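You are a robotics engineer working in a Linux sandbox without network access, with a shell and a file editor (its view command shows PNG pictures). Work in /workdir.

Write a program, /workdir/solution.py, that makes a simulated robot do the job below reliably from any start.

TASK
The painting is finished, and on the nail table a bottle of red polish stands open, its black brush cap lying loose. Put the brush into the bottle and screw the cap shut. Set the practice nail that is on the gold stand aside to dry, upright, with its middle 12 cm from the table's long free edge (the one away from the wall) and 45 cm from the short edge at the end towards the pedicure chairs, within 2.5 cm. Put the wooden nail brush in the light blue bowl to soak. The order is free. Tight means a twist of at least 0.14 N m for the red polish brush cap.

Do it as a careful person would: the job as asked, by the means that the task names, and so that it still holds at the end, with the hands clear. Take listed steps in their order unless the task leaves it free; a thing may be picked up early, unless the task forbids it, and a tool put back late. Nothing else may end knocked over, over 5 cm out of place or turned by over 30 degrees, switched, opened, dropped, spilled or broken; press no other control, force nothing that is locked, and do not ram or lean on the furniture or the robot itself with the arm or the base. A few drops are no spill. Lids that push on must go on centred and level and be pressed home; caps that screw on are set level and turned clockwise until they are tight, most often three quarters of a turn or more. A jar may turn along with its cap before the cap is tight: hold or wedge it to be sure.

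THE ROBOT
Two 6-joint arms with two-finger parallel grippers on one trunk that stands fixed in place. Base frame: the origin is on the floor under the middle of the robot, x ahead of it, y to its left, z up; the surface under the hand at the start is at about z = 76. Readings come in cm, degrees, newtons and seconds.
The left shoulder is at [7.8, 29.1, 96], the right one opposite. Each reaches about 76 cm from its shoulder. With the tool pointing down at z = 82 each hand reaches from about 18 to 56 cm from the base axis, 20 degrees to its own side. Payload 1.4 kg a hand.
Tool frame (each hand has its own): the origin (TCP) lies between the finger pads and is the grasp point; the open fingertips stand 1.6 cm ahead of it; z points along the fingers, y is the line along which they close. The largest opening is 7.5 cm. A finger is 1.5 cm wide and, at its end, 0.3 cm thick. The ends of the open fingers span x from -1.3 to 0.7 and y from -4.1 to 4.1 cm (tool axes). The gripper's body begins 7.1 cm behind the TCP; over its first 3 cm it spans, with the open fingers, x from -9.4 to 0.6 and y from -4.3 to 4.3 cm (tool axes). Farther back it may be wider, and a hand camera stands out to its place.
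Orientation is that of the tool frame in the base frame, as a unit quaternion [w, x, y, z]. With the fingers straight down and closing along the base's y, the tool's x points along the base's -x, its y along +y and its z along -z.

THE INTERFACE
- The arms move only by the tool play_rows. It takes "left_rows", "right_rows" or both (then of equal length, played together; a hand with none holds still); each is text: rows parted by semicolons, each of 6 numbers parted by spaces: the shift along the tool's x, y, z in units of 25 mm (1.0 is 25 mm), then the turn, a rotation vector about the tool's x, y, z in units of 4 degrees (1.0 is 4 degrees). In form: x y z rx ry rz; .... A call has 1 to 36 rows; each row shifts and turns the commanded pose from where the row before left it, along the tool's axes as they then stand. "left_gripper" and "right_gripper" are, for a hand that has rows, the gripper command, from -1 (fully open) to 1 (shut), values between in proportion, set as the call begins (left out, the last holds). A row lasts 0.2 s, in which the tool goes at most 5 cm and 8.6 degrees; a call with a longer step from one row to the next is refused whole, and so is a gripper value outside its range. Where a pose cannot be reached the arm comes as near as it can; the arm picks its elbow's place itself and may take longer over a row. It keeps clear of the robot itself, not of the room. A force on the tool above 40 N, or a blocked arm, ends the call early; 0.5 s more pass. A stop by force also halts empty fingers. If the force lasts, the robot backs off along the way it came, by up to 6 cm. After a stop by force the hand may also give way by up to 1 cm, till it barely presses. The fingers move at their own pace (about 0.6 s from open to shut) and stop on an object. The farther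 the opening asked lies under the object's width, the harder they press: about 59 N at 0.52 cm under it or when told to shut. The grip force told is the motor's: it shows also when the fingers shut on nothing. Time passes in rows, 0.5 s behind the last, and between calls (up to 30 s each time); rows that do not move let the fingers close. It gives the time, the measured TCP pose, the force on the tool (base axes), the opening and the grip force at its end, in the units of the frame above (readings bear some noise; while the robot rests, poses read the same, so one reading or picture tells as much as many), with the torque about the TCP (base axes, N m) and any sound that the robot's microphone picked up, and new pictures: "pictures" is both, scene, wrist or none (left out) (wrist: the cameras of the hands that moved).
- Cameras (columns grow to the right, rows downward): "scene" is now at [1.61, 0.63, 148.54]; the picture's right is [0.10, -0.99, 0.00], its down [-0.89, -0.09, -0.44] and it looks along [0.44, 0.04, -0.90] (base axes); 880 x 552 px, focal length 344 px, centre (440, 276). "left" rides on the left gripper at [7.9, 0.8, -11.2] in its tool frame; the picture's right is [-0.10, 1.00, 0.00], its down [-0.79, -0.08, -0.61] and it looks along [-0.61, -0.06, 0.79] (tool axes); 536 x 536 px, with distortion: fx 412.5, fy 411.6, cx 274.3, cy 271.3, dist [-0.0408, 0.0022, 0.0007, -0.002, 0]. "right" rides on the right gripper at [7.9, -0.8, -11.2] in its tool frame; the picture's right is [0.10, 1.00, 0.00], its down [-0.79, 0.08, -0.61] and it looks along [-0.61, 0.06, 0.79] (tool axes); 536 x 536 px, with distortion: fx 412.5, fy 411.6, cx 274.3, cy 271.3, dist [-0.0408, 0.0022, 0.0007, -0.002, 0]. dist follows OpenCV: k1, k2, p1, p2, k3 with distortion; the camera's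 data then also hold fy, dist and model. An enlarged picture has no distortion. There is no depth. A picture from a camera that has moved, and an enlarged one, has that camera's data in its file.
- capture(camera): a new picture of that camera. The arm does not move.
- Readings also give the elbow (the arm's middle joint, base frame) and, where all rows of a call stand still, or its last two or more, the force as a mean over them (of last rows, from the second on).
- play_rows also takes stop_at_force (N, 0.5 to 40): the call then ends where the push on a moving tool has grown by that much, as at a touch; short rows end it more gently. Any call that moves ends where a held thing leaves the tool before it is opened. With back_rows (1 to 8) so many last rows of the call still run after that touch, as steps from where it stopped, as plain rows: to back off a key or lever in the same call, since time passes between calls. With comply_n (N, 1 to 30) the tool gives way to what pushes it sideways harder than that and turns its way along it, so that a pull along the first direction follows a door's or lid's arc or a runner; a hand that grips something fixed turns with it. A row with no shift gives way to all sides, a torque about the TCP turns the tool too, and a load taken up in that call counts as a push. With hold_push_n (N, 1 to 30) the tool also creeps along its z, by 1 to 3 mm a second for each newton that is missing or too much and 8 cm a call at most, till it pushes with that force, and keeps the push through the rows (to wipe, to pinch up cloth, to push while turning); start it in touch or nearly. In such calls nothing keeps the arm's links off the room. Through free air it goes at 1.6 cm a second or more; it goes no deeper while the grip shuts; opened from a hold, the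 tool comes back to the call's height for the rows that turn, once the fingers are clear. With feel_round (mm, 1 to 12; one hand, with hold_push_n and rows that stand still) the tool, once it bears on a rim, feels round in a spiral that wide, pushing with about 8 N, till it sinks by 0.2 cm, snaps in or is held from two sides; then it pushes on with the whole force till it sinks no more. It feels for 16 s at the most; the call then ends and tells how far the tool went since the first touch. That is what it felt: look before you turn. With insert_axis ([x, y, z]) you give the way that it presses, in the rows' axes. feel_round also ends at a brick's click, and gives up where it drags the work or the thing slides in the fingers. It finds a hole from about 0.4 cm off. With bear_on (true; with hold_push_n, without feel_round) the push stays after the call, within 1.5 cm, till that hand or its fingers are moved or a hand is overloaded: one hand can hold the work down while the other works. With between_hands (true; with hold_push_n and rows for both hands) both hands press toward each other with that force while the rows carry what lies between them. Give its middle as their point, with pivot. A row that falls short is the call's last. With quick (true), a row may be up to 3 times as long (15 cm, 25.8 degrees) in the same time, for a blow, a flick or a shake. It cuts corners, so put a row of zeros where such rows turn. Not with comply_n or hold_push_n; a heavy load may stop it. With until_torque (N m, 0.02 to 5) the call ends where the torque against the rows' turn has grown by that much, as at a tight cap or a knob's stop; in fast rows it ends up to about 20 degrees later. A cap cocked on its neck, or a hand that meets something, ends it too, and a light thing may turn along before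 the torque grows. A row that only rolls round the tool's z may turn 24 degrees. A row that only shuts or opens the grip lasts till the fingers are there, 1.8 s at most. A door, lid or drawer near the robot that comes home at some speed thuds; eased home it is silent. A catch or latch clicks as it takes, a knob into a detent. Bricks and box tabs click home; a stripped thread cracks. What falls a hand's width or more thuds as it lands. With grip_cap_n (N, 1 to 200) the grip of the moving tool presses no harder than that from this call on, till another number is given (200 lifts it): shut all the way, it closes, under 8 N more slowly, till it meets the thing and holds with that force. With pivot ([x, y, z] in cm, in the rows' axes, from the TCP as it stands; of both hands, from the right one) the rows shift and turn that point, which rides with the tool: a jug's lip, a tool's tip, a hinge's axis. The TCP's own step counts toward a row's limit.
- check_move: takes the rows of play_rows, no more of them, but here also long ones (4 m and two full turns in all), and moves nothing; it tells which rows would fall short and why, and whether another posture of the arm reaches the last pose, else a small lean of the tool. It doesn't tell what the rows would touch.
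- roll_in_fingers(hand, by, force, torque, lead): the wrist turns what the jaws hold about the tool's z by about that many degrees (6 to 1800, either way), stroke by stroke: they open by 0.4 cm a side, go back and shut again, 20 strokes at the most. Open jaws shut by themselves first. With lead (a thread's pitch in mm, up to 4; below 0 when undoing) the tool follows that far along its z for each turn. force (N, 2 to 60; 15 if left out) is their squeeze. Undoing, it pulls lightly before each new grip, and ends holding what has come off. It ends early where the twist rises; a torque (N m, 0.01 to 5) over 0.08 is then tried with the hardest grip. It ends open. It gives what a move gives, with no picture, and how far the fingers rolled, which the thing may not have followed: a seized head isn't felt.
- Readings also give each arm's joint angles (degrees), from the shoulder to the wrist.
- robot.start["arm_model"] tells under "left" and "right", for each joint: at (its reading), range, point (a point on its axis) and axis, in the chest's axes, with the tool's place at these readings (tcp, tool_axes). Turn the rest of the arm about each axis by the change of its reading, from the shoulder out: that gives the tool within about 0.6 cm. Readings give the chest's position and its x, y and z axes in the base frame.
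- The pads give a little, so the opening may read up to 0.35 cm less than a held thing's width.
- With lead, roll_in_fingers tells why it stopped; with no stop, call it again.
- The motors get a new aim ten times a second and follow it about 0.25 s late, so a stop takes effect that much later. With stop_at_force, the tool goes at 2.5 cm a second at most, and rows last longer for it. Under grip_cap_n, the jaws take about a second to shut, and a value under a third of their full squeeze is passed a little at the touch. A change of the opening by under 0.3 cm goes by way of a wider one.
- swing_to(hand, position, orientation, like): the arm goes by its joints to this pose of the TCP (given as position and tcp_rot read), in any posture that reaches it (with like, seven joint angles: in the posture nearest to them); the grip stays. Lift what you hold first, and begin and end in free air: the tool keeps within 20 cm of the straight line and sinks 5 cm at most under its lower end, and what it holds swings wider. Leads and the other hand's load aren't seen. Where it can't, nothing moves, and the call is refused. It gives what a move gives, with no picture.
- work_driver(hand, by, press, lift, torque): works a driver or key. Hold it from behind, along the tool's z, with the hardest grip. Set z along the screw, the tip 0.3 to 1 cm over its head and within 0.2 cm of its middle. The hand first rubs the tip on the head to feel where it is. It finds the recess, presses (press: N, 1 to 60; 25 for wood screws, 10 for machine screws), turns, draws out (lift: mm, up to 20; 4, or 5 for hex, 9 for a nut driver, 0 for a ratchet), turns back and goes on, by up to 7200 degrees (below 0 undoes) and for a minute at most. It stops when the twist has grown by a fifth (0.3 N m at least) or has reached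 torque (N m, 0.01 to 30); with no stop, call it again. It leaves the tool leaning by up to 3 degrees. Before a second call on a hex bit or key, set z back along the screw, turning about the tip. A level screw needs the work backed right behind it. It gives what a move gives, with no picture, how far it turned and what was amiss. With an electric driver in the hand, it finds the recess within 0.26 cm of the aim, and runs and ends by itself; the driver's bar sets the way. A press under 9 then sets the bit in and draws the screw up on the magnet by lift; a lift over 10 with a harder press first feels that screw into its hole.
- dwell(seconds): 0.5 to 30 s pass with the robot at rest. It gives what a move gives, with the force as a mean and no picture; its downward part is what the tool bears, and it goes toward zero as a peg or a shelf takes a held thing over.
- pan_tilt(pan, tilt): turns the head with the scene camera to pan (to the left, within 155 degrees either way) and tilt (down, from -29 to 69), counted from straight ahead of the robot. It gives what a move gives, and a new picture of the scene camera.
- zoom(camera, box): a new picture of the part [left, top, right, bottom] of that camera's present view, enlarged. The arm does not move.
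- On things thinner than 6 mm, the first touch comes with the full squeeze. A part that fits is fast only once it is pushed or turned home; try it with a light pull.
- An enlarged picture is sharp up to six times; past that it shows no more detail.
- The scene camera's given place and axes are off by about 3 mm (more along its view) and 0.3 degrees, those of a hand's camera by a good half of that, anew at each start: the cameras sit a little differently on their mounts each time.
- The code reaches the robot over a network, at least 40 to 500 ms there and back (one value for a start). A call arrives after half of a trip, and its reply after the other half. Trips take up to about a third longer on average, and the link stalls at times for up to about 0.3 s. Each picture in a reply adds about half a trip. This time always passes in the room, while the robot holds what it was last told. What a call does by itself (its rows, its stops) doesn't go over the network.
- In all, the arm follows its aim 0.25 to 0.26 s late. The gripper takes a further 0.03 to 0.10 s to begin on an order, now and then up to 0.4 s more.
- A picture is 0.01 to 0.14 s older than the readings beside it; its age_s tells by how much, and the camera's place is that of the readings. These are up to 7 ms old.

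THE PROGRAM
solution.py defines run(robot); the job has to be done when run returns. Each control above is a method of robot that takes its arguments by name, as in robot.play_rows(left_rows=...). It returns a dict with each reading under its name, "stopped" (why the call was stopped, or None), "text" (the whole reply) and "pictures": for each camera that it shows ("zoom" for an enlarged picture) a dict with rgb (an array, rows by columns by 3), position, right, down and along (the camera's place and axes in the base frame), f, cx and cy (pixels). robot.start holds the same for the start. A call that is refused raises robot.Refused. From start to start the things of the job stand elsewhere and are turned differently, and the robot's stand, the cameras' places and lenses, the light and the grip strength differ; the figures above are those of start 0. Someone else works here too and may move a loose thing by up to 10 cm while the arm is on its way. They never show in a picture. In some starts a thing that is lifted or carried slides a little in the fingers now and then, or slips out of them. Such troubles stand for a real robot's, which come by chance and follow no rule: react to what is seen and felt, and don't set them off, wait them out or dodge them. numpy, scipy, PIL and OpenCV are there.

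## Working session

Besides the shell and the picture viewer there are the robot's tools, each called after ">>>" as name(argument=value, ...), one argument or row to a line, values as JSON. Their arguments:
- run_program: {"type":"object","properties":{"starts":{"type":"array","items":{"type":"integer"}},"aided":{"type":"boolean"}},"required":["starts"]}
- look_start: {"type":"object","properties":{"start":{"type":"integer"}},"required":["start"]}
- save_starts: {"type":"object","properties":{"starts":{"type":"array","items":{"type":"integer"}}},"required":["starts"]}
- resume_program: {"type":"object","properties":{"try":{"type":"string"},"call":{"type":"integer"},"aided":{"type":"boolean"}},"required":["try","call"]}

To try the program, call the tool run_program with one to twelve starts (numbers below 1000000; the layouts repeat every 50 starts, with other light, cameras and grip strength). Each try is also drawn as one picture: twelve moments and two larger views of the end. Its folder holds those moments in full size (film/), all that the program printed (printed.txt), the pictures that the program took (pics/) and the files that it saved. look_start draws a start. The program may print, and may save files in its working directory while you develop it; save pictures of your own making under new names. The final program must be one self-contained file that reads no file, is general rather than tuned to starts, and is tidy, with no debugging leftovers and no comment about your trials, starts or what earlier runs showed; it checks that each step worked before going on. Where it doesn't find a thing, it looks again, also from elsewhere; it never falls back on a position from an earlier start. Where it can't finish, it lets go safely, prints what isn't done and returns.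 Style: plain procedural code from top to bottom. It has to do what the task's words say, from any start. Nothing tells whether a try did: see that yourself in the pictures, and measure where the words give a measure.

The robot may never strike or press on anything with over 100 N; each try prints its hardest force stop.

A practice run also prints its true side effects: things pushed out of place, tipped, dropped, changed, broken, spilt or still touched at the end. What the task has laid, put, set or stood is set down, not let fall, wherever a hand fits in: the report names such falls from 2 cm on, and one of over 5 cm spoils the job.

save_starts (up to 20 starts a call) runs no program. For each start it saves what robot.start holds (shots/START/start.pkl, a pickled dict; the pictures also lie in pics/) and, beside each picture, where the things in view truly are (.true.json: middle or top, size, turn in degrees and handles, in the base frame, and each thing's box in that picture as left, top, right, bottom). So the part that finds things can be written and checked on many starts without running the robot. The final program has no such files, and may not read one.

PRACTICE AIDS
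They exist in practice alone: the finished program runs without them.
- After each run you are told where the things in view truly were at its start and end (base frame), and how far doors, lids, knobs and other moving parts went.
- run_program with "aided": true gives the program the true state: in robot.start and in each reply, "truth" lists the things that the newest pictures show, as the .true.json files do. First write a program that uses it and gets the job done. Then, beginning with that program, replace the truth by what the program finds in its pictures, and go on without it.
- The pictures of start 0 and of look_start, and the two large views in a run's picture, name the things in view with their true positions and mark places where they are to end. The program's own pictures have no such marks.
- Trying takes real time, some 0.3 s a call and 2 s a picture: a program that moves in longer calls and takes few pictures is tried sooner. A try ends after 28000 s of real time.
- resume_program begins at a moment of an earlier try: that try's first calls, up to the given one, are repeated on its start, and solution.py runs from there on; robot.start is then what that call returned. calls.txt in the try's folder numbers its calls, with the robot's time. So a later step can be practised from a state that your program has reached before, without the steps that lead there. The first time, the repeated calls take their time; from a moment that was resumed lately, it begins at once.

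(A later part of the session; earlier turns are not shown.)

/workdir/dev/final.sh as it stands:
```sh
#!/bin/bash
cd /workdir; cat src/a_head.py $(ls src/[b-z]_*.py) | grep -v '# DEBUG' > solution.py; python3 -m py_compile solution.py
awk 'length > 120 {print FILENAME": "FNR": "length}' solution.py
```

```bash
cd /workdir; cp -r src dev/src_v6; cat src/c_see.py src/d_map.py
```

```text
# ---------------------------------------------------------------- shapes and colours of the things

def rings(*profile):
    """Points of a solid of revolution about z, from (radius, height) pairs."""
    return np.vstack([radius * heading(np.arange(0.0, 360, 10)) + height * UP for radius, height in profile])


def rounded_block(length, width, *profile):
    """Points of a block with rounded corners, from (inset, height) pairs."""
    corner = rings(*[(1.25 - inset, height) for inset, height in profile])[::3]
    return np.vstack([corner + [a * (length / 2 - 1.25), b * (width / 2 - 1.25), 0] for a in (-1, 1) for b in (-1, 1)])


NECK_TOP, CAP_SEAT, STEM_LENGTH, CAP_SLANT = 4.9, 4.35, 3.1, 5.0
POLISH = rings((1.44, 2.4))
POLISH_BODY = rings((1.6, 0.15), (1.6, 2.05), (1.44, 2.25))
CAP_BODY = rings((1.08, 0), (1.08, 1.15), (0.85, 3.45), (0.7, 3.6))
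CAP_STEM = rings((0.12, 0), (0.12, -1.8))
CAP_BRISTLES = rings((0.15, -1.8), (0.25, -2.75), (0.2, -STEM_LENGTH))
BOTTLE_BODY = rings((1.72, 0), (1.72, 3.2))
BOWL_WALL = rings((3.5, 0), (6.4, 2.0), (7.1, 5.6), (6.2, 5.6))
# A thing's convex parts: colour, points, and the shares of the outline and of the inside that usually show it.
# Its origin is under its middle; the cap's is in its opening.
PARTS = {
    "pink bottle": [("pink", POLISH, 0.4, 0.4)],
    "coral bottle": [("coral", POLISH, 0.4, 0.4)],
    "capped bottle": [("black", CAP_BODY + 4.2 * UP, 0.7, 0.4), ("red", POLISH, 0.2, 0.25)],
    "bottle": [("red", POLISH, 0.55, 0.4), ("dark", rings((0.76, 4.85)), 0.7, 0.1)],
    "cap": [("black", CAP_BODY, 0.7, 0.4), ("reddish", CAP_BRISTLES, 0.7, 0.3)],
    "stand": [("gold", rings((1.82, 0), (1.84, 0.45), (1.7, 0.6)), 0.6, 0.4)],
    "brush": [("wood", rounded_block(9.5, 3.6, (0.2, 1.4), (0, 1.8), (0, 2.9), (0.45, 3.4)), 0.6, 0.4)],
    "bowl": [("blue", rings((6.95, 5.5)), 0.7, 0.4)],
}
SHUT_BOTTLES = {"capped bottle", "pink bottle", "coral bottle"}
BOTTLES = SHUT_BOTTLES | {"bottle"}
# Convex solids that hold each thing whole, for keeping clear of it.
SOLIDS = {
    "bottle": [BOTTLE_BODY, rings((0.8, 3.2), (0.8, NECK_TOP))],
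    "cap": [CAP_BODY, CAP_STEM, CAP_BRISTLES],
    "stand": [rings((1.9, 0), (1.9, 0.6)), rings((1.2, 0.6), (1.2, 2.7))],
    "brush": [rounded_block(9.5, 3.6, (0, 0), (0, 3.4))],
    "bowl": [BOWL_WALL],
    **dict.fromkeys(SHUT_BOTTLES, [BOTTLE_BODY, rings((1.1, 3.2), (1.1, 7.8))]),
}


def resting_pose(name, x, y, yaw=0.0):
    """The pose of a thing at rest on the table; the cap lies with its brush towards yaw."""
    if name == "cap":
        return spun(pose_at([x, y, TABLE_Z + 1.19], turn([0, -90 - CAP_SLANT, 0])), yaw)
    return pose_at([x, y, TABLE_Z], turn(yaw * UP))


def log_colours(picture):
    """Red and blue against green, and brightness, as logarithms."""
    level = np.log(cv2.GaussianBlur(picture["rgb"].astype(np.float32), (0, 0), 0.8) + 8)
    return np.stack([level[..., 0] - level[..., 1], level[..., 2] - level[..., 1], level.max(2)], -1)


def common_tint(colours, start=None):
    """The colour that most of the brighter ones among these share, or the like one nearest to start."""
    colours = colours[colours[:, 2] >= np.percentile(colours[:, 2], 95) - 0.5]
    if start is None:
        counts, reds, blues = np.histogram2d(colours[:, 0], colours[:, 1], 50, [[-0.4, 0.6], [-0.7, 0.3]])
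        i, j = np.unravel_index(ndimage.uniform_filter(counts, 3).argmax(), counts.shape)
        start = [reds[i] + 0.01, blues[j] + 0.01]
    tint = np.r_[start[:2], np.median(colours[:, 2])]
    for _ in range(2):
        near = np.linalg.norm(colours[:, :2] - tint[:2], axis=1) < 0.04
        if near.sum() > 30:
            tint = np.median(colours[near], 0)
    return tint


def tinted(world, camera, picture):
    """The picture with its colours told against the table top's, which takes out light and colour cast."""
    colours = log_colours(picture)
    if camera not in world["tints"]:
        rows, columns = np.indices(colours.shape[:2])[:, ::6, ::6].reshape(2, -1)
        ground = on_table(picture, np.c_[columns, rows])
        near = np.hypot(*ground[:, :2].T) < 80 if world["table"] is None else table_margin(world, ground) > 0
        world["tints"][camera] = common_tint(colours[rows[near], columns[near]])
    colours -= common_tint(colours[::4, ::4].reshape(-1, 3), world["tints"][camera])
    clipped = (picture["rgb"][..., 0] > 248) & (picture["rgb"][..., 2] < 240)
    colours[clipped, 0] = np.maximum(colours[clipped, 0], 0)
    return {**picture, "colours": colours}


def paint(picture, colour):
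    """How surely each pixel has this colour: above zero inside, below zero outside."""
    if colour not in picture:
        red, blue, light = np.moveaxis(picture["colours"], 2, 0)
        tests = {
            "table": lambda: [0.045 - abs(red), 0.05 - abs(blue + 0.01), (light + 0.65) / 3],
            "towel": lambda: [red - 0.01, 0.14 - red, -0.04 - blue, (light + 0.65) / 3],
            "red": lambda: [red - 0.33, 2 * (blue - 0.04 * red), 2 * (0.46 * red - blue)],
            "reddish": lambda: [red - 0.3],
            "deep red": lambda: [red - 0.55, 2 * (blue - 0.04 * red)],
            "pink": lambda: [red - 0.25, 2 * (blue - 0.48 * red)],
            "coral": lambda: [red - 0.36, 2 * (0.02 * red - blue), 2 * (blue + 0.4 * red)],
            "gold": lambda: [-0.3 - blue, -2 * red - blue, 4 * (red - 0.125)],
            "wood": lambda: [2 * (red - 0.09), -0.6 * red - blue, blue + 1.9 * red, 0.36 - red],
            "blue": lambda: [2 * (-0.08 - red), red + 0.32, blue - 0.02, 0.3 - blue, (light + 0.7) / 3],
            "dark": lambda: [0.55 - np.exp(light), 0.5 - red],
            "black": lambda: [0.42 - np.exp(light), 0.3 - abs(red), blue + 0.2],
        }
        picture[colour] = np.min(tests[colour](), 0).astype(np.float32)
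    return picture[colour]


def sample(image, pixels):
    return cv2.remap(image, pixels.astype(np.float32), None, cv2.INTER_LINEAR, borderMode=cv2.BORDER_REPLICATE)


def outline_edges(picture, colour, points, reach):
    """Probe round a convex part's outline for the edge of its colour, within reach cm.

    Gives the probes as blends of the points, their outward directions in cm per pixel,
    the pixels of the edge, and at which probes it was found."""
    pixels = project(picture, points)
    hull = cv2.convexHull(pixels.astype(np.float32), returnPoints=False)[:, 0]
    sides = pixels[np.roll(hull, -1)] - pixels[hull]
    arc = np.r_[0, np.cumsum(np.linalg.norm(sides, axis=1))]
    index, share = np.divmod(np.interp((np.arange(64) + 0.5) / 64 * arc[-1], arc, np.arange(len(arc))), 1)
    index = index.astype(int) % len(hull)
    blends = np.zeros((64, len(points)))
    blends[np.arange(64), hull[index]] = 1 - share
    blends[np.arange(64), np.roll(hull, -1)[index]] += share
    outward = unit(sides[index][:, ::-1] * [1, -1] + 1e-9)
    scale = picture["f"] / max((points.mean(0) - picture["position"]) @ picture["along"], 1.0)
    steps = np.linspace(-1, 1, 41) * max(reach * scale, 2.5)
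    probes = blends @ pixels
    values = sample(paint(picture, colour), probes[:, None] + steps[:, None] * outward[:, None])
    crossing = (values[:, :-1] > 0) & (values[:, 1:] <= 0)
    at = steps[:-1] + (steps[1] - steps[0]) * values[:, :-1] / np.maximum(values[:, :-1] - values[:, 1:], 1e-6)
    at = np.where(crossing, at, 1e4)
    nearest = at[np.arange(64), abs(at).argmin(1)]
    return blends, outward / scale, probes + nearest[:, None] * outward, crossing.any(1) & in_frame(picture, probes)


def fit_outline(pictures, parts, pose_of, start, leeway, reaches=(1.0, 0.6, 0.3, 0.2, 0.15)):
    """Adjust the numbers of a pose until the parts' outlines lie on the pictures' colour edges.

    Gives the numbers, and for each picture and part the share of its outline that was found."""
    start = np.array(start, float)
    numbers = start.copy()
    for reach in reaches:
        probes = [(picture, points, outline_edges(picture, colour, placed(points, pose_of(numbers)), reach))
                  for picture in pictures for colour, points, *_ in parts]

        def misses(trial):
            pose = pose_of(trial)
            return [((project(picture, blends[found] @ placed(points, pose)) - edge[found]) * outward[found]).sum(1)
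                    for picture, points, (blends, outward, edge, found) in probes]

        miss = np.concatenate(misses(numbers))
        slopes = np.stack([(np.concatenate(misses(numbers + 0.02 * step)) - miss) / 0.02
                           for step in np.eye(len(numbers))], 1)
        prior = np.diag((0.15 / np.array(leeway, float)) ** 2)
        change = np.zeros(len(numbers))
        for _ in range(5):
            weighted = slopes.T / (1 + ((miss + slopes @ change) / (0.25 * reach)) ** 2)
            change = np.linalg.solve(weighted @ slopes + prior, prior @ (start - numbers) - weighted @ miss)
        numbers = numbers + change
    shares = [(abs(miss) < 0.8 * reaches[-1]).sum() / 64 for miss in misses(numbers)]
    return numbers, np.reshape(shares, (len(pictures), len(parts)))


def silhouette(picture, solids, grow=0.0):
    mask = np.zeros(picture["rgb"].shape[:2], np.uint8)
    for points in solids:
        depths = (points - picture["position"]) @ picture["along"]
        if depths.min() > 1:
            hull = cv2.convexHull(np.round(project(picture, points)).astype(np.int32))
            cv2.fillConvexPoly(mask, hull, 1)
            cv2.polylines(mask, [hull], True, 1, 1 + int(2 * grow * picture["f"] / depths.mean()))
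    return mask > 0


def fit_resting(picture, name, place):
    """Fit a thing that rests near a place (x, y, yaw); gives the place and each part's fit, about 1 at best."""
    parts = PARTS[name]
    size = 2.0 if name == "bowl" else 1.3 if name == "brush" else 1.0
    place, shares = fit_outline([picture], parts, lambda numbers: resting_pose(name, *numbers), place, [3, 3, 40],
                                size * np.array([1.5, 1.0, 0.6, 0.3, 0.2, 0.15]))
    fits = []
    for share, (colour, points, usual_share, usual_fill) in zip(shares[0], parts):
        inside = silhouette(picture, [placed(points, resting_pose(name, *place))])
        fill = (paint(picture, colour)[inside] > 0).sum() / max(inside.sum(), 1)
        fits.append(share / usual_share * min(1.0, fill / usual_fill))
        note("    part", name, colour, place, share, fill, level=3)  # DEBUG
    return place, fits


def blobs(picture, colour, height, least, most):
    """Patches of a colour whose areas lie between these bounds, each as points at this height."""
    _, labels, stats, _ = cv2.connectedComponentsWithStats((paint(picture, colour) > 0).astype(np.uint8))
    found = []
    for label in 1 + np.flatnonzero(stats[1:, 4] > 12):
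        left, top, width, rows, area = stats[label]
        pixels = np.argwhere(labels[top:top + rows, left:left + width] == label)[::1 + area // 400, ::-1]
        points = on_table(picture, pixels + [left, top], height)
        if least < area * ((points.mean(0) - picture["position"]) @ picture["along"] / picture["f"]) ** 2 < most:
            found.append(points)
    return found


def first_guesses(picture, name):
    if name == "cap":
        stems = [stem.mean(0) for stem in blobs(picture, "reddish", 1.3, 0.25, 14)]
        bodies = [body.mean(0) for body in blobs(picture, "black", 1.1, 3, 22)]
        return [[*(body + 1.75 * unit(stem - body))[:2], bearing(stem - body)]
                for body in bodies for stem in stems if 2 < np.linalg.norm(stem - body) < 7]
    height, least, most = {"stand": (0.4, 1.5, 16), "brush": (2.6, 10, 55), "bowl": (5.5, 25, 260),
                           "capped bottle": (6.1, 3, 14)}.get(name, (1.8, 2.5, 16))
    guesses = []
    for points in blobs(picture, PARTS[name][0][0], height, least, most):
        along = np.linalg.eigh(np.cov(points[:, :2].T))[1][:, 1]
        guesses.append([*points.mean(0)[:2], bearing(along) if name == "brush" else 0.0])
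    return guesses


def find_thing(world, pictures, name):
    """The place (x, y, yaw) where a thing fits best in these pictures, or None, and how well its parts fit there.

    What stands at the table's far ends counts for less."""
    finds = []
    for picture in pictures:
        eye = picture["position"]
        decoys = np.reshape([place for other, place in world["things"].items() if other in SHUT_BOTTLES], (-1, 3))
        if name == "cap":  # a shut bottle's cap looks like one that lies farther along the line of sight
            decoys = decoys + (decoys - eye) * 3.4 / (eye[2] - TABLE_Z - CAP_SEAT)
        fitted = [fit_resting(picture, name, guess) for guess in np.array(first_guesses(picture, name))
                  if table_margin(world, guess) > -1 and np.hypot(*guess[:2]) < 90
                  and distance(guess, eye) < 1.5 * (eye[2] - TABLE_Z)]
        finds += [(place, fits) for place, fits in fitted if (distance(decoys, place) > 2.6).all()]
    middle = world["table"]["corner"] + world["table"]["axes"] @ world["table"]["size"] / 2
    scores = [min(fits) + np.mean(fits) - 0.03 * max(distance(place, middle) - 50, 0) for place, fits in finds]
    return finds[np.argmax(scores)] if finds else (None, [0.0])


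# ---------------------------------------------------------------- the table

def table_margin(world, points):
    """How far inside the table's edges points lie."""
    table = world["table"]
    local = (points[..., :2] - table["corner"]) @ table["axes"]
    return np.minimum(local, table["size"] - local).min(-1)


def fit_table(pictures):
    """The table top as a corner, two axes and a size.

    The corner joins the free long edge and the short edge towards the pedicure chairs, which is the
    left one for someone who faces the wall. The axes run from it to the wall and along the free edge."""
    corner, shape, scale = np.array([-50.0, -160.0]), (600, 960), 3
    top = np.zeros(shape, bool)
    for picture in pictures:
        pixels = project(picture, grid_points(corner, shape, scale))
        top |= in_frame(picture, pixels) & (sample(paint(picture, "table"), pixels) > 0)
    labels, count = ndimage.label(ndimage.binary_opening(top, iterations=2))
    if not count:
        return None
    top = labels == 1 + np.bincount(labels.ravel())[1:].argmax()
    points = corner + np.argwhere(top & ~ndimage.binary_erosion(top)) / scale
    box = cv2.boxPoints(cv2.minAreaRect(points.astype(np.float32)))
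    inward = unit(min(box[1] - box[0], box[2] - box[1], key=np.linalg.norm))
    inward = inward * np.sign(inward @ box.mean(0))
    for band in (4.0, 1.5, 1.0):
        depth = points @ inward
        edge = points[depth < np.percentile(depth, 1) + band]
        across = np.linalg.eigh(np.cov(edge.T))[1][:, 0]
        inward = across * np.sign(across @ inward)
    axes = np.array([inward, [inward[1], -inward[0]]]).T
    local = points @ axes
    eye = pictures[0]["position"]
    front = np.median(edge @ inward)
    front += (front - eye[:2] @ inward) * TOP_THICKNESS / (eye[2] - TABLE_Z)  # the edge's face shows below it
    start = np.array([front, np.sort(local[:, 1])[15]])
    return {"corner": axes @ start, "axes": axes, "size": local.max(0) - start}


# ---------------------------------------------------------------- what is in the way

CELL, MAP_CORNER, MAP_SHAPE, MAP_LEVELS = 0.5, np.array([-40.0, -115.0]), (270, 460), 36
PLATE, PLATE_HEIGHT = np.array([[-8, -41], [-8, 41], [16, 41], [16, -41]]), 13.5  # the arms stand on it
# A finger's cross-sections in the tool frame: z, its least x, and its thickness.
FINGER = np.array([(-7.1, -9.6, 2.8), (-5.7, -9.6, 2.6), (-4, -5.2, 2.3),
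                   (-2, -3.5, 1.5), (0, -2, 0.75), (1.6, -0.7, 0.3)])


def cell_of(points):
    return np.clip(np.round((points[..., :2] - MAP_CORNER) / CELL), 0, np.array(MAP_SHAPE) - 1).astype(np.int32)


def solids_of(name, place):
    return [placed(points, resting_pose(name, *place)) for points in SOLIDS[name]]


def clutter_heights(world, views):
    """How high anything but the known things may stand on each cell, judged by what it hides of the table."""
    ground = grid_points(MAP_CORNER, MAP_SHAPE, 1 / CELL)
    known = [points for name, place in world["things"].items() for points in solids_of(name, place)]
    known.append(np.c_[PLATE, np.full(4, TABLE_Z + PLATE_HEIGHT)])
    masks = []
    for view in views:
        hidden = (paint(view, "table") < 0) & (paint(view, "towel") < 0) & ~silhouette(view, known, 0.7)
        masks.append(ndimage.binary_opening(ndimage.binary_closing(hidden), iterations=2).astype(np.float32))
    heights, blocked = np.zeros(MAP_SHAPE), table_margin(world, ground) > 1.5
    for level in range(28):
        for view, mask in zip(views, masks):
            blocked &= sample(mask, project(view, ground + level * CELL * UP)) > 0.5
        heights += CELL * blocked
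    labels, count = ndimage.label(heights > 0)
    index = np.arange(count + 1)
    areas = ndimage.sum(heights > 0, labels, index) * CELL ** 2
    eye = views[0]["position"]
    steepness = (eye[2] - TABLE_Z) / np.maximum(np.linalg.norm(ground[..., :2] - eye[:2], axis=2), 1)
    tallest = np.clip(ndimage.maximum(heights, labels, index)[labels] - 2.5 * steepness, 2.8, 11)
    return np.clip(heights + 1, 2.8, tallest) * (areas[labels] > 3)


def footprint(points):
    mask = np.zeros(MAP_SHAPE, np.uint8)
    return cv2.fillConvexPoly(mask, cv2.convexHull(np.ascontiguousarray(cell_of(points)[:, ::-1])), 1) > 0


def free_space(world, *leave_out):
    """For each level and cell, how far it is to the nearest thing but those named."""
    things = {name: place for name, place in world["things"].items() if name not in leave_out}
    heights = np.maximum(world["clutter"], (PLATE_HEIGHT + 1.5) * footprint(PLATE))
    for name in things.keys() - {"bowl"}:
        for points in solids_of(name, things[name]):
            heights = np.maximum(heights, (points[:, 2].max() - TABLE_Z) * footprint(points))
    levels = CELL * np.arange(MAP_LEVELS)[:, None, None]
    free = heights <= levels
    if "bowl" in things:
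        radii = distance(grid_points(MAP_CORNER, MAP_SHAPE, 1 / CELL), things["bowl"])
        free &= (radii > np.interp(levels, [0, 2, 5.5, 6], [4.5, 6.4, 7.0, 0])) | ((radii < 5.6) & (levels > 1))
    aside = np.array([cv2.distanceTransform(level.astype(np.uint8), cv2.DIST_L2, 5) for level in free])
    aside = CELL * aside.clip(0, 40)
    space = aside.copy()
    for above in range(1, 8):
        space[above:] = np.minimum(space[above:], np.hypot(aside[:-above], above * CELL))
    return space - CELL / 2


def clearance(space, points):
    """The least distance of each set of points from the things on the table."""
    cells = cell_of(points)
    levels = np.clip(np.round((points[..., 2] - TABLE_Z) / CELL), 0, MAP_LEVELS - 1).astype(int)
    return space[levels, cells[..., 0], cells[..., 1]].min(-1)


def box_points(x, y, z, step=1.5):
    spans = [np.linspace(a, b, int(np.ceil(abs(b - a) / step)) + 1) for a, b in (x, y, z)]
    points = np.stack(np.meshgrid(*spans), -1).reshape(-1, 3)
    return points[((points == points.min(0)) | (points == points.max(0))).any(1)]


def skin_points(name):
    """Points all over a thing, in its own frame."""
    skins = []
    for points in SOLIDS[name]:
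        widest = points[np.hypot(*points[:, :2].T).argmax(), 2]
        outline = points[points[:, 2] == widest][::2] * [1, 1, 0]
        outline = np.vstack([outline * [share, 1, 1] for share in ((1, 0.6, 0.2) if name == "brush" else (1,))])
        skins += [outline + height * UP for height in np.linspace(points[:, 2].min(), points[:, 2].max(), 3)]
    return np.vstack(skins)


def hand_points(hand, width):
    """Points on the fingers, the gripper's body, its camera and the wrist, in the tool frame."""
    camera = 0.85 * SIDE[hand]
    parts = [box_points((-9.6, 0.6), (-4.5, 4.5), (-10.1, -7.1), 2.3),
             box_points((7.3, 10.1), (camera - 1.4, camera + 1.4), (-13.7, -10.9)),
             box_points((1, 6), (camera, camera), (-12.4, -12.4)),
             rings((3.3, -13), (5, -16), (5, -20))[::3] - [CRANK, 0, 0]]
    for z in (-8.8, -7.1, -5.7, -4, -2.6, -1.3, 0, 0.8, 1.6):
        least, thick = np.interp(z, FINGER[:, 0], FINGER[:, 1]), np.interp(z, FINGER[:, 0], FINGER[:, 2])
        parts += [box_points((least, 0.7), (side * width / 2, side * (width / 2 + thick)), (z, z)) for side in (1, -1)]
    return np.vstack(parts)


def hand_cloud(hand, poses, points):
    """Where points of the tool frame lie at these poses, along with the motor that juts out from the wrist."""
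    _, pivots, hinges = forward(hand, inverse(hand, poses)[0])
    across, outward = hinges[:, 3], SIDE[hand] * hinges[:, 4]
    motor = pose_at(pivots[:, 4], np.stack([across, np.cross(outward, across), outward], -1))
    return np.concatenate([placed(points, poses), placed(rings((3.8, 4), (3.8, 7), (3.8, 9.8))[::3], motor)], 1)
```

```bash
cd /workdir; cat src/e_plan.py src/f_survey.py
```

```text
# ---------------------------------------------------------------- choosing grasps and ways

TURNS = np.arange(0.0, 360, 15)
# How each thing is taken: the point that the fingers aim at, their opening, the bounds of its width,
# the squeeze in newtons, and in how many of the turns it is the same to them.
HOLDS = {
    "cap": dict(point=[0, 0, 1.1], opening=3.8, widths=(1.6, 2.5), squeeze=50, alike=1),
    "stand": dict(point=[0, 0, 1.0], opening=5.2, widths=(3.1, 4.1), squeeze=20, alike=len(TURNS)),
    "brush": dict(point=[0, 0, 2.3], opening=7.0, widths=(2.8, 5.2), squeeze=25, alike=2),
    "bowl": dict(point=[0, 6.5, 5.4], opening=3.8, widths=(0.15, 2.2), squeeze=10, alike=len(TURNS)),
    **dict.fromkeys(BOTTLES, dict(point=[0, 0, 2.0], opening=4.9, widths=(2.9, 3.8), squeeze=45, alike=len(TURNS))),
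}
# Yaws, rolls and distances from the middle, where the fingers have a choice of them.
SKEWS = {"cap": ([0, 180, -22, 22, 158, 202], [0, -12, 12], [0]),
         "brush": ([0, -15, 15, -30, 30], [0, -12, 12, -24, 24], [0, 2.5, 4.2]),
         "bowl": ([0, 180], [0], [0])}
EASE = 3.7  # what is in the way is slid aside by no more than this
LEAVING = 5.4  # the fingers open no wider than this to let go
TOUCH = 0.2  # how far the tool is sent beyond what it is to touch
CAP_LEAN = -33  # with this lean the cap can be brought upright without the camera meeting the table


def grasps_of(name):
    """Poses of the tool in a thing's own frame, and the yaw, lean, roll and distance from the middle of each."""
    hold, rest = HOLDS[name], resting_pose(name, 0, 0)
    leans = [CAP_LEAN] * (name == "cap") + [-15, 0, 15, 28, 38, 45, 51]
    yaws, rolls, offsets = SKEWS.get(name, [[0]] * 3)
    kinds = np.array(list(itertools.product(yaws, leans, rolls, offsets)), float)
    poses = pose_at(placed(hold["point"] - kinds[:, 3:] * [1, 0, 0], rest), tool_axes(*kinds.T[:3]))
    points = hand_points("left", hold["opening"])
    sunk = np.maximum(TABLE_Z - placed(points, poses)[..., 2].min(1), 0)
    poses = shifted(poses, (sunk / poses[:, 2, 2])[:, None] * poses[:, :3, 2])
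    if name == "brush":  # a skewed hand has to come down with a finger on either side of it
        x, y, z = np.moveaxis(placed(points, poses), -1, 0)
        beside = (abs(x) < 5) & (z < TABLE_Z + 3.4)
        across = np.sign(points[:, 1])
        left, right = [np.where(beside & (across == side), side * y, 4).min(1) for side in (1, -1)]
        fits = left + right > 4.7
        poses, kinds = shifted(poses, np.outer(right - left, [0, 0.5, 0]))[fits], kinds[fits]
    return np.linalg.inv(rest) @ poses, kinds


def pose_costs(world, hand, poses, width, space):
    """How awkward each pose of the tool is: by the joints' play, the room round it and any setback there."""
    flat = poses.reshape(-1, 4, 4)
    costs = np.full(len(flat), np.inf)
    hopeful = np.flatnonzero(inverse(hand, flat)[1] > -8)
    points = hand_points(hand, width)
    for first in range(0, len(hopeful), 1000):
        some = hopeful[first:first + 1000]
        spare = joints_for(world, hand, flat[some])[1]
        clear = clearance(space, hand_cloud(hand, flat[some], points))
        costs[some] = np.where((spare > 3) & (clear > 0.4), 25 / spare.clip(3, 30) + 3 / clear.clip(0.4, 4), np.inf)
    for mishap in world[hand]["mishaps"]:
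        alike = abs(flat - mishap)[:, :3, :3].max((1, 2)) < 0.15
        costs += 3 * (alike & (distance(origin(flat), origin(mishap)) < 2.5))
    return costs.reshape(poses.shape[:-2])


def drying_place(world):
    return world["table"]["corner"] + world["table"]["axes"] @ [12, 45]


def free_spots(world, space, start, end, room=7.5, most=20):
    """Bare places on the table with room round them, those with the least detour first."""
    ground = grid_points(MAP_CORNER, MAP_SHAPE, 1 / CELL)
    clear = np.min([space[0], CELL * ndimage.distance_transform_edt(world["bare"]) + 1,
                    table_margin(world, ground) - 1.5, distance(ground, drying_place(world))], 0)
    step = int(room / 0.75)
    spots = ground[::step, ::step][clear[::step, ::step] > room]
    detours = distance(spots, start) + distance(spots, end)
    order = np.argsort(detours)[:most]
    return spots[order], detours[order]


def grip_costs(world, name, place, space):
    """How awkward a thing at this place is to grip: by hand, turn of the thing that changes nothing, and grasp."""
    hold = HOLDS[name]
    sources = spun(resting_pose(name, *place), TURNS[::len(TURNS) // hold["alike"]])
    poses = sources[:, None] @ grasps_of(name)[0]
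    return sources, np.array([pose_costs(world, hand, poses, hold["opening"], space) for hand in SIDE])


def plan_room(world, name):
    """If a bottle or the bowl hems a thing in: that neighbour, and hand, source, grasp and step to ease it aside."""
    things, place = world["things"], world["things"][name]
    neighbours = [other for other in sorted(things.keys() & (BOTTLES | {"bowl"}) - world["eased"] - {name})
                  if distance(things[other], place) < 14]
    best, plan = min(grip_costs(world, name, place, free_space(world, name))[1].min(), 60) - 6, None
    if best < 4 or grip_costs(world, name, place, free_space(world, name, *neighbours))[1].min() > best:
        return None
    for other in neighbours:
        start = things[other]
        sources, take = grip_costs(world, other, start, free_space(world, other))
        space = free_space(world, other, "brush" if other == "bowl" and brush_soaks(world) else None)
        for step in EASE * heading(TURNS[::2]):
            skins = placed(skin_points(other), shifted(sources[0], np.outer([0, 0.5, 1], step)))
            before, midway, after = clearance(space, skins)
            if after < 1 or midway < min(before, 1) or table_margin(world, start + step) < 5:
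                continue
            way = np.max([take, *[grip_costs(world, other, start + part * step, space)[1] for part in (0.5, 1)]], 0)
            eased = {**world, "things": {**things, other: start + step}}
            closeness = distance(start, place) / distance(start + step, place)  # counts if this alone frees no grasp
            cost = way.min() + min(grip_costs(eased, name, place, free_space(eased, name))[1].min(), 60 * closeness)
            if cost < best:
                side, source, grasp = np.unravel_index(way.argmin(), way.shape)
                best, plan = cost, (other, list(SIDE)[side], sources[source], grasps_of(other)[0][grasp], step)
                note(" room", other, step, way.min(), cost)  # DEBUG
    return plan


def plan_carry(world, name, targets, into=None):
    """The hand, its pose at the grasp, where the thing is to go, and whether that is one of the targets.

    Otherwise it is a stop from which the other hand or another grasp gets it there more easily."""
    grasps, kinds = grasps_of(name)
    hold, space = HOLDS[name], free_space(world, name)
    width = min(hold["opening"], LEAVING)

    def costs(poses, chosen, room=space):
        """By hand, pose of the thing and grasp."""
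        table = np.full((2, *poses.shape[:-2], len(grasps)), np.inf)
        for row, hand, some in zip(table, SIDE, np.broadcast_to(chosen, (2, len(grasps)))):
            row[..., some] = pose_costs(world, hand, poses[..., None, :, :] @ grasps[some], width, room)
        return table

    dislike = (wrap(2 * kinds[:, 0]) / 30) ** 2 + ((kinds[:, 1:] / [50, 10, 2]) ** 2).sum(1)
    turns = TURNS.reshape(hold["alike"], -1).T
    sources, take = grip_costs(world, name, world["things"][name], space)
    take = take + dislike
    taken = np.isfinite(take.min(1)) & (take.min(1).argsort(1).argsort(1) < 12)
    last = (kinds == [180, CAP_LEAN, 0, 0]).all(1) if name == "cap" else (taken | (dislike < 1)) & (kinds[:, 3] == 0)
    put = costs(targets, last, free_space(world, name, into))
    if np.isinf(put.min()):
        raise RuntimeError("neither hand can bring the %s to its place" % name)
    direct = take.min(1) + put.min(1)
    spots, detours = free_spots(world, space, origin(sources[0]), origin(targets[0]))
    if direct.min() > 9 and len(spots):
        stops = np.array([spun(resting_pose(name, *spot[:2]), alike) for spot in spots for alike in turns])
        rest = costs(stops, taken | last)
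        onward = (rest.min(2) + dislike + put.min(1)[:, None]).min((0, 2)).clip(0, 50)
        total = take.min(1)[:, None] + rest.min(2) + (onward + 0.03 * detours.repeat(len(turns)))[:, None]
        note("plan", name, direct.min(), total.min(), take.min((1, 2)), put.min((1, 2)))  # DEBUG
        if total.min() < direct.min():
            side, stop, grasp = np.unravel_index(total.argmin(), total.shape)
            source, target = sources[take[side, :, grasp].argmin()], stops[stop, rest[side, stop, :, grasp].argmin()]
            note(" relay", list(SIDE)[side], kinds[grasp], origin(target), onward[stop])  # DEBUG
            return list(SIDE)[side], source, grasps[grasp], target, False
    if np.isinf(direct.min()):
        raise RuntimeError("neither hand can get at the " + name)
    side, grasp = np.unravel_index(direct.argmin(), direct.shape)
    source, target = sources[take[side, :, grasp].argmin()], targets[put[side, :, grasp].argmin()]
    note(" direct", name, list(SIDE)[side], kinds[grasp], direct.min())  # DEBUG
    return list(SIDE)[side], source, grasps[grasp], target, True


def lifted_way(hand, way, points, space, tops, floor):
    """The way raised until the points clear everything and keep above floor, and what it costs.

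    Tops tells how high the things reach with each further quarter of a cm as a margin."""
    cloud = hand_cloud(hand, way, points)
    under, cells = cloud[..., 2].min(1), cell_of(cloud)
    lift = np.maximum(TABLE_Z + floor - under, 0)
    gone = np.r_[0, np.cumsum(distance(cloud[1:], cloud[:-1]).max(1))]
    first, last = clearance(space, (cloud + lift[:, None, None] * UP)[[0, -1]])
    margin = np.minimum(first + 0.12 * gone, last + 0.12 * (gone[-1] - gone)) - 0.3
    top = tops[np.clip(4 * margin, 0, len(tops) - 1).astype(int)[:, None], cells[..., 0], cells[..., 1]]
    height = ndimage.maximum_filter1d(under + np.maximum(lift, (top - cloud[..., 2]).max(1)), 3)
    height = np.minimum(np.maximum.accumulate(height), np.maximum.accumulate(height[::-1])[::-1])
    return raised(way, height - under), height.max() + height.mean() + 0.08 * gone[-1]


def travel(world, hand, goal, floor):
    """Rise, and cross to above the goal, with the hand and its load at least floor over the table.

    A load stays over the table, and is taken round what stands between rather than high over it."""
    start, load = true_pose(world, hand), world[hand]["load"]
    joints = np.linspace(read_joints(world, hand), joints_for(world, hand, goal)[0], 33)
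    direct = nudged(forward(hand, joints)[0], pose_error(world, hand, joints))
    direct[:, 2, 3] = np.linspace(start[2, 3], goal[2, 3], 33)
    points, swerves = hand_points(hand, opening(world, hand)), np.zeros((1, 3))
    if load:
        points = np.vstack([points, placed(skin_points(load["name"]), load["pose"])])
        if distance(origin(start), origin(goal)) > 6:
            swerves = np.vstack([swerves, 6 * heading(TURNS[::4]), 13 * heading(TURNS[1::3])])
    space = free_space(world)
    tops = TABLE_Z + CELL * np.array([(space < margin / 4).sum(0) for margin in range(8)])
    early = np.interp(np.arange(33), [0, 8, 24], [0, 1, 0])[:, None]
    ways = []
    for first, second in itertools.product(swerves, swerves):
        bent = shifted(direct, early * first + early[::-1] * second)
        way, cost = lifted_way(hand, bent, points, space, tops, floor)
        if load:
            cost += 5 * (max(4 - inverse(hand, way)[1].min(), 0) + max(5 - table_margin(world, origin(way)).min(), 0))
        ways.append((cost, way))
    way = min(ways, key=lambda found: found[0])[1]
    note("  travel", hand, floor, placed(points, way)[..., 2].min(1).max() - TABLE_Z, level=1 if len(ways) > 1 else 2)  # DEBUG
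    joints = joints_for(world, hand, way)[0]
    lengths = np.linalg.norm(np.diff(origin(way), axis=0), axis=1)
    rows = np.maximum(lengths / (2 if load else 3.5), abs(np.diff(joints, axis=0)).max(1) / 7)
    clock = np.r_[0, np.cumsum(rows + 1e-6)]
    ticks = np.linspace(0, clock[-1], int(clock[-1]) + 2)
    rise = joints_for(world, hand, line(start, way[0], 1.5 if load else 2.5))[0]
    drive(world, hand, np.vstack([rise, np.transpose([np.interp(ticks, clock, angles) for angles in joints.T])]))
    if world[hand]["stopped"]:
        restate_aim(world, hand)


# ---------------------------------------------------------------- looking round

HIGH = 12.0  # an empty hand crosses the table at this height
FOUND = 0.5  # the least fit at which a thing counts as seen
HAND_EYE = np.array([[7.9, 0, -11.2]])  # about where a hand's camera sits in the tool frame


def arm_solids(world):
    """Boxes round the upper arms and forearms."""
    cube = box_points(*[(-4.5, 4.5)] * 3, 9)
    points = [forward(hand, read_joints(world, hand))[1] for hand in SIDE]
    return [np.vstack([arm[link] + cube, arm[link + 1] + cube]) for arm in points for link in (1, 2)]


def hold_out(world, hand, azimuth, reach, height, lean=5, yaw=0):
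    """Bring the hand to a place in free air, told from its shoulder."""
    pose = pose_at(shoulder(hand) * [1, 1, 0] + reach * heading(azimuth) + (TABLE_Z + height) * UP,
                   tool_axes(azimuth + yaw, lean))
    if np.linalg.norm(origin(pose) - origin(true_pose(world, hand))) > 4:
        travel(world, hand, pose, HIGH + 2)


def park(world):
    """Turn both arms out to the sides, along the table's edge."""
    facing = 0 if world["table"] is None else bearing(world["table"]["axes"][:, 0])
    for hand, side in SIDE.items():
        hold_out(world, hand, np.clip(facing + 90 * side, -135, 135), 29, 26, 20)


def turn_head(world, pan):
    reply = world["robot"].pan_tilt(pan=float(pan), tilt=55)
    return tinted(world, "scene", reply["pictures"]["scene"])


def scene_look(world):
    return tinted(world, "scene", world["robot"].capture(camera="scene")["pictures"]["scene"])


def work_area(world):
    """Points of the table within about an arm's length."""
    ground = grid_points(MAP_CORNER, MAP_SHAPE, 1 / CELL)[::4, ::4]
    near = np.minimum(*[distance(ground, shoulder(hand)) for hand in SIDE]) < 76
    return ground[near & (np.hypot(ground[..., 0], ground[..., 1]) < 82) & (table_margin(world, ground) > 0)]


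def find_table(world):
    """Measure the table, and leave the head turned to where the work is."""
    facing = 0.0
    for _ in range(2):
        park(world)
        world["table"] = fit_table([turn_head(world, facing + pan) for pan in (0, -45, 45)])
        if world["table"] is None:
            raise RuntimeError("the table is not seen")
        facing = bearing(world["table"]["axes"][:, 0])
        if abs(facing) < 15:
            break
    turn_head(world, bearing(work_area(world).mean(0)))


def scene_tiles(world, view):
    """Enlarged pictures that together cover the work area."""
    size = np.array(view["rgb"].shape[1::-1])
    tile = size * min(view["f"] / 1100, 1)
    area = work_area(world)
    pixels = project(view, area[abs((area - area.mean(0))[:, :2] @ world["table"]["axes"][:, 1]) < 50])
    low, high = pixels.min(0).clip(0, size - tile), (pixels.max(0) - tile).clip(0, size - tile)
    lefts, tops = [np.linspace(a, b, int(np.ceil(abs(b - a) / (0.85 * c))) + 1) for a, b, c in zip(low, high, tile)]
    for left in lefts:
        for top in tops:
            box = [int(left), int(top), int(left + tile[0]), int(top + tile[1])]
            yield tinted(world, "scene", world["robot"].zoom(camera="scene", box=box)["pictures"]["zoom"])


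def note_things(world, pictures, view=None):
    """Add what these pictures show of the things not yet found; the scene view serves for a closer look."""
    things = world["things"]
    for name in PARTS:
        if name in things or (name == "capped bottle" and (not world["seated"] or {"bottle", "cap"} <= things.keys())) \
                or (name in ("bottle", "cap") and "capped bottle" in things):
            continue
        place, fits = find_thing(world, pictures, name)
        if max(fits) > FOUND / 2 and view is not None and name in ("bottle", "capped bottle", "cap"):
            close = enlarge(world, "scene", view, [*place[:2], TABLE_Z + 3], 6)
            place, fits = fit_resting(tinted(world, "scene", close), name, place)
        if min(fits) > FOUND:
            things[name] = place
        world.setdefault("fits", {})[name] = np.array(fits)  # DEBUG
    if "capped bottle" in things:
        things.pop("bottle", None)
        things.pop("cap", None)


def look_over(world):
    """Search the work area with the scene camera for things, and for spots to steer the hands by."""
    view = scene_look(world)
    tiles = list(scene_tiles(world, view))
    for spot in np.vstack([find_spots(tile, 130) for tile in tiles]):
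        if not (distance(world["spots"], spot) < 0.4).any():
            world["spots"] = np.vstack([world["spots"], spot])
    note_things(world, tiles, view)
    return view


def look_from_hand(world, hand):
    """Pictures of the work area from several poses of a hand, which also teach the arm's faults."""
    side = SIDE[hand]
    middle = bearing(work_area(world).mean(0) - shoulder(hand))
    pictures = []
    for swing, reach, lean, yaw in ((15, 28, 5, 0), (0, 34, -10, -70), (-10, 44, 30, 0), (15, 38, 0, 60)):
        hold_out(world, hand, middle + side * swing, reach, 17, lean, side * yaw)
        pictures.append(tinted(world, hand, hand_look(world, hand)))
    park(world)
    return pictures


def missing(world):
    found = world["things"].keys()
    return {"stand", "brush", "bowl", *([] if "capped bottle" in found else ["bottle", "cap"])} - found


def search_round(world, middle, radius):
    """Look with the hands' cameras at all of the table round a place, or until a missing thing shows."""
    space, wanted = free_space(world), missing(world)
    points = grid_points(middle[:2] - radius, (11, 11), 5 / radius).reshape(-1, 3)
    points = points[distance(points, middle) < radius]
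    axes = tool_axes(TURNS[::2].repeat(3), 0, [0, -25, 25] * 12)
    poses = pose_at(points[::3, None] + (HIGH + 6) * UP, axes).reshape(-1, 4, 4)
    costs = np.array([pose_costs(world, hand, poses, opening(world, hand), space) for hand in SIDE])
    eyes = placed(HAND_EYE, poses)
    lines = (points - eyes) @ poses[:, :3, :3]
    shown = (abs(lines[..., :2] / lines[..., 2:] + [0.33, 0]) < [0.13, 0.35]).all(-1)  # ahead of the fingertips
    shown &= clearance(space, np.linspace(points, eyes, 25, axis=-2)) > 0.5
    worth = (1 + 20 * (distance(points, middle) < 0.5)) * (table_margin(world, points) > 1)
    while wanted and missing(world) == wanted:
        gains = shown @ worth - costs / 4
        side, best = np.unravel_index(gains.argmax(), gains.shape)
        if gains.max() < 0:
            return
        hand = list(SIDE)[side]
        travel(world, hand, poses[best], HIGH + 2)
        note(" search", hand, origin(poses[best]), bearing(-poses[best, :3, 0]), gains.max(), (worth > 0).sum())  # DEBUG
        note_things(world, [tinted(world, hand, hand_look(world, hand))])
        park(world)
        worth = worth * ~shown[best]


def draw_map(world, views):
    world["clutter"] = clutter_heights(world, views)
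    ground = grid_points(MAP_CORNER, MAP_SHAPE, 1 / CELL)
    bare = np.any([sample(paint(view, "table"), project(view, ground)) > 0 for view in views], 0)
    world["bare"] = ndimage.binary_closing(ndimage.binary_opening(bare), iterations=6)


def survey(world):
    """Find the things anew, with the arms to the sides and then ahead.

    For what is still missing, the hands look round where it last was, behind the bowl, and all over."""
    park(world)
    things = world["things"] = {}
    views = [look_over(world)]
    if missing(world):
        for hand in SIDE:
            hold_out(world, hand, 0, 44, 30, 30)
        views.append(look_over(world))
        park(world)
    for name, place in world["last seen"].items():
        if name in missing(world):
            search_round(world, place, 12)
    if missing(world) and "bowl" in things:
        search_round(world, things["bowl"] + 9 * heading(bearing(things["bowl"])), 6)
    for hand in SIDE:
        if missing(world):
            note_things(world, look_from_hand(world, hand))
    world["last seen"].update(things)
    draw_map(world, views)
    note("survey", *[x for n, p in world["things"].items() for x in ("|", n, p[:2].round(1), world["fits"][n]) if n not in world.get("was", {}) or distance(p, world["was"][n]) > 0.4], "missing", [n for n in world.get("was", {}) if n not in world["things"]]); world["was"] = dict(world["things"])  # DEBUG


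def check_places(world, picture):
    """Object if the picture shows bare table where a thing should stand, unless that has proved a false alarm."""
    bare = (paint(picture, "table") > 0) & ~silhouette(picture, arm_solids(world))
    for name, place in world["things"].items():
        points = placed(PARTS[name][0][1], resting_pose(name, *place))
        depth = (points.mean(0) - picture["position"]) @ picture["along"]
        patch = cv2.distanceTransform((bare & silhouette(picture, [points])).astype(np.uint8), cv2.DIST_L2, 3).max()
        note("   bare", name, patch * depth / picture["f"], level=1 if patch * depth / picture["f"] > 0.35 else 3)  # DEBUG
        if patch * depth / picture["f"] > 0.65 and all(distance(place, old) > 0.6 for old in world["doubted"]):
            world["doubted"].append(place)
            raise RuntimeError("the %s is no longer where it was" % name)


def watch(world, hand):
    """Check the scene, and give the picture of the hand's camera."""
    check_places(world, scene_look(world))
    return tinted(world, hand, hand_look(world, hand))


def find_again(world, picture, name):
    """How far a hand's picture shows a thing from where it is thought to be."""
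    place, fits = fit_resting(picture, name, world["things"][name])
    shift = (place - world["things"][name]) * [1, 1, 0]
    note("  again", name, place - world["things"][name], np.array(fits))  # DEBUG
    if min(fits) < FOUND / 2 or np.linalg.norm(shift) > 1.5:
        raise RuntimeError("the %s is not where it was seen" % name)
    return shift
```

```bash
cd /workdir; dev/final.sh; python3 /tmp/chk.py; wc solution.py; grep -nE "note\(|keep\(|DEBUG|truth|open\(" solution.py; cp solution.py dev/final_v6.py
```

```text
unused top {'run'}
run undefined {'setback'}
blank runs []
['aim', 'bare', 'clutter', 'doubt', 'doubted', 'drag', 'eased', 'faults', 'holder', 'home', 'name', 'pose', 'reply', 'robot', 'sag', 'seated', 'sliding', 'source', 'spots', 'stick', 'swing', 'table', 'things', 'tight', 'tints', 'tries', 'turned']
 1767 10860 86281 solution.py
```

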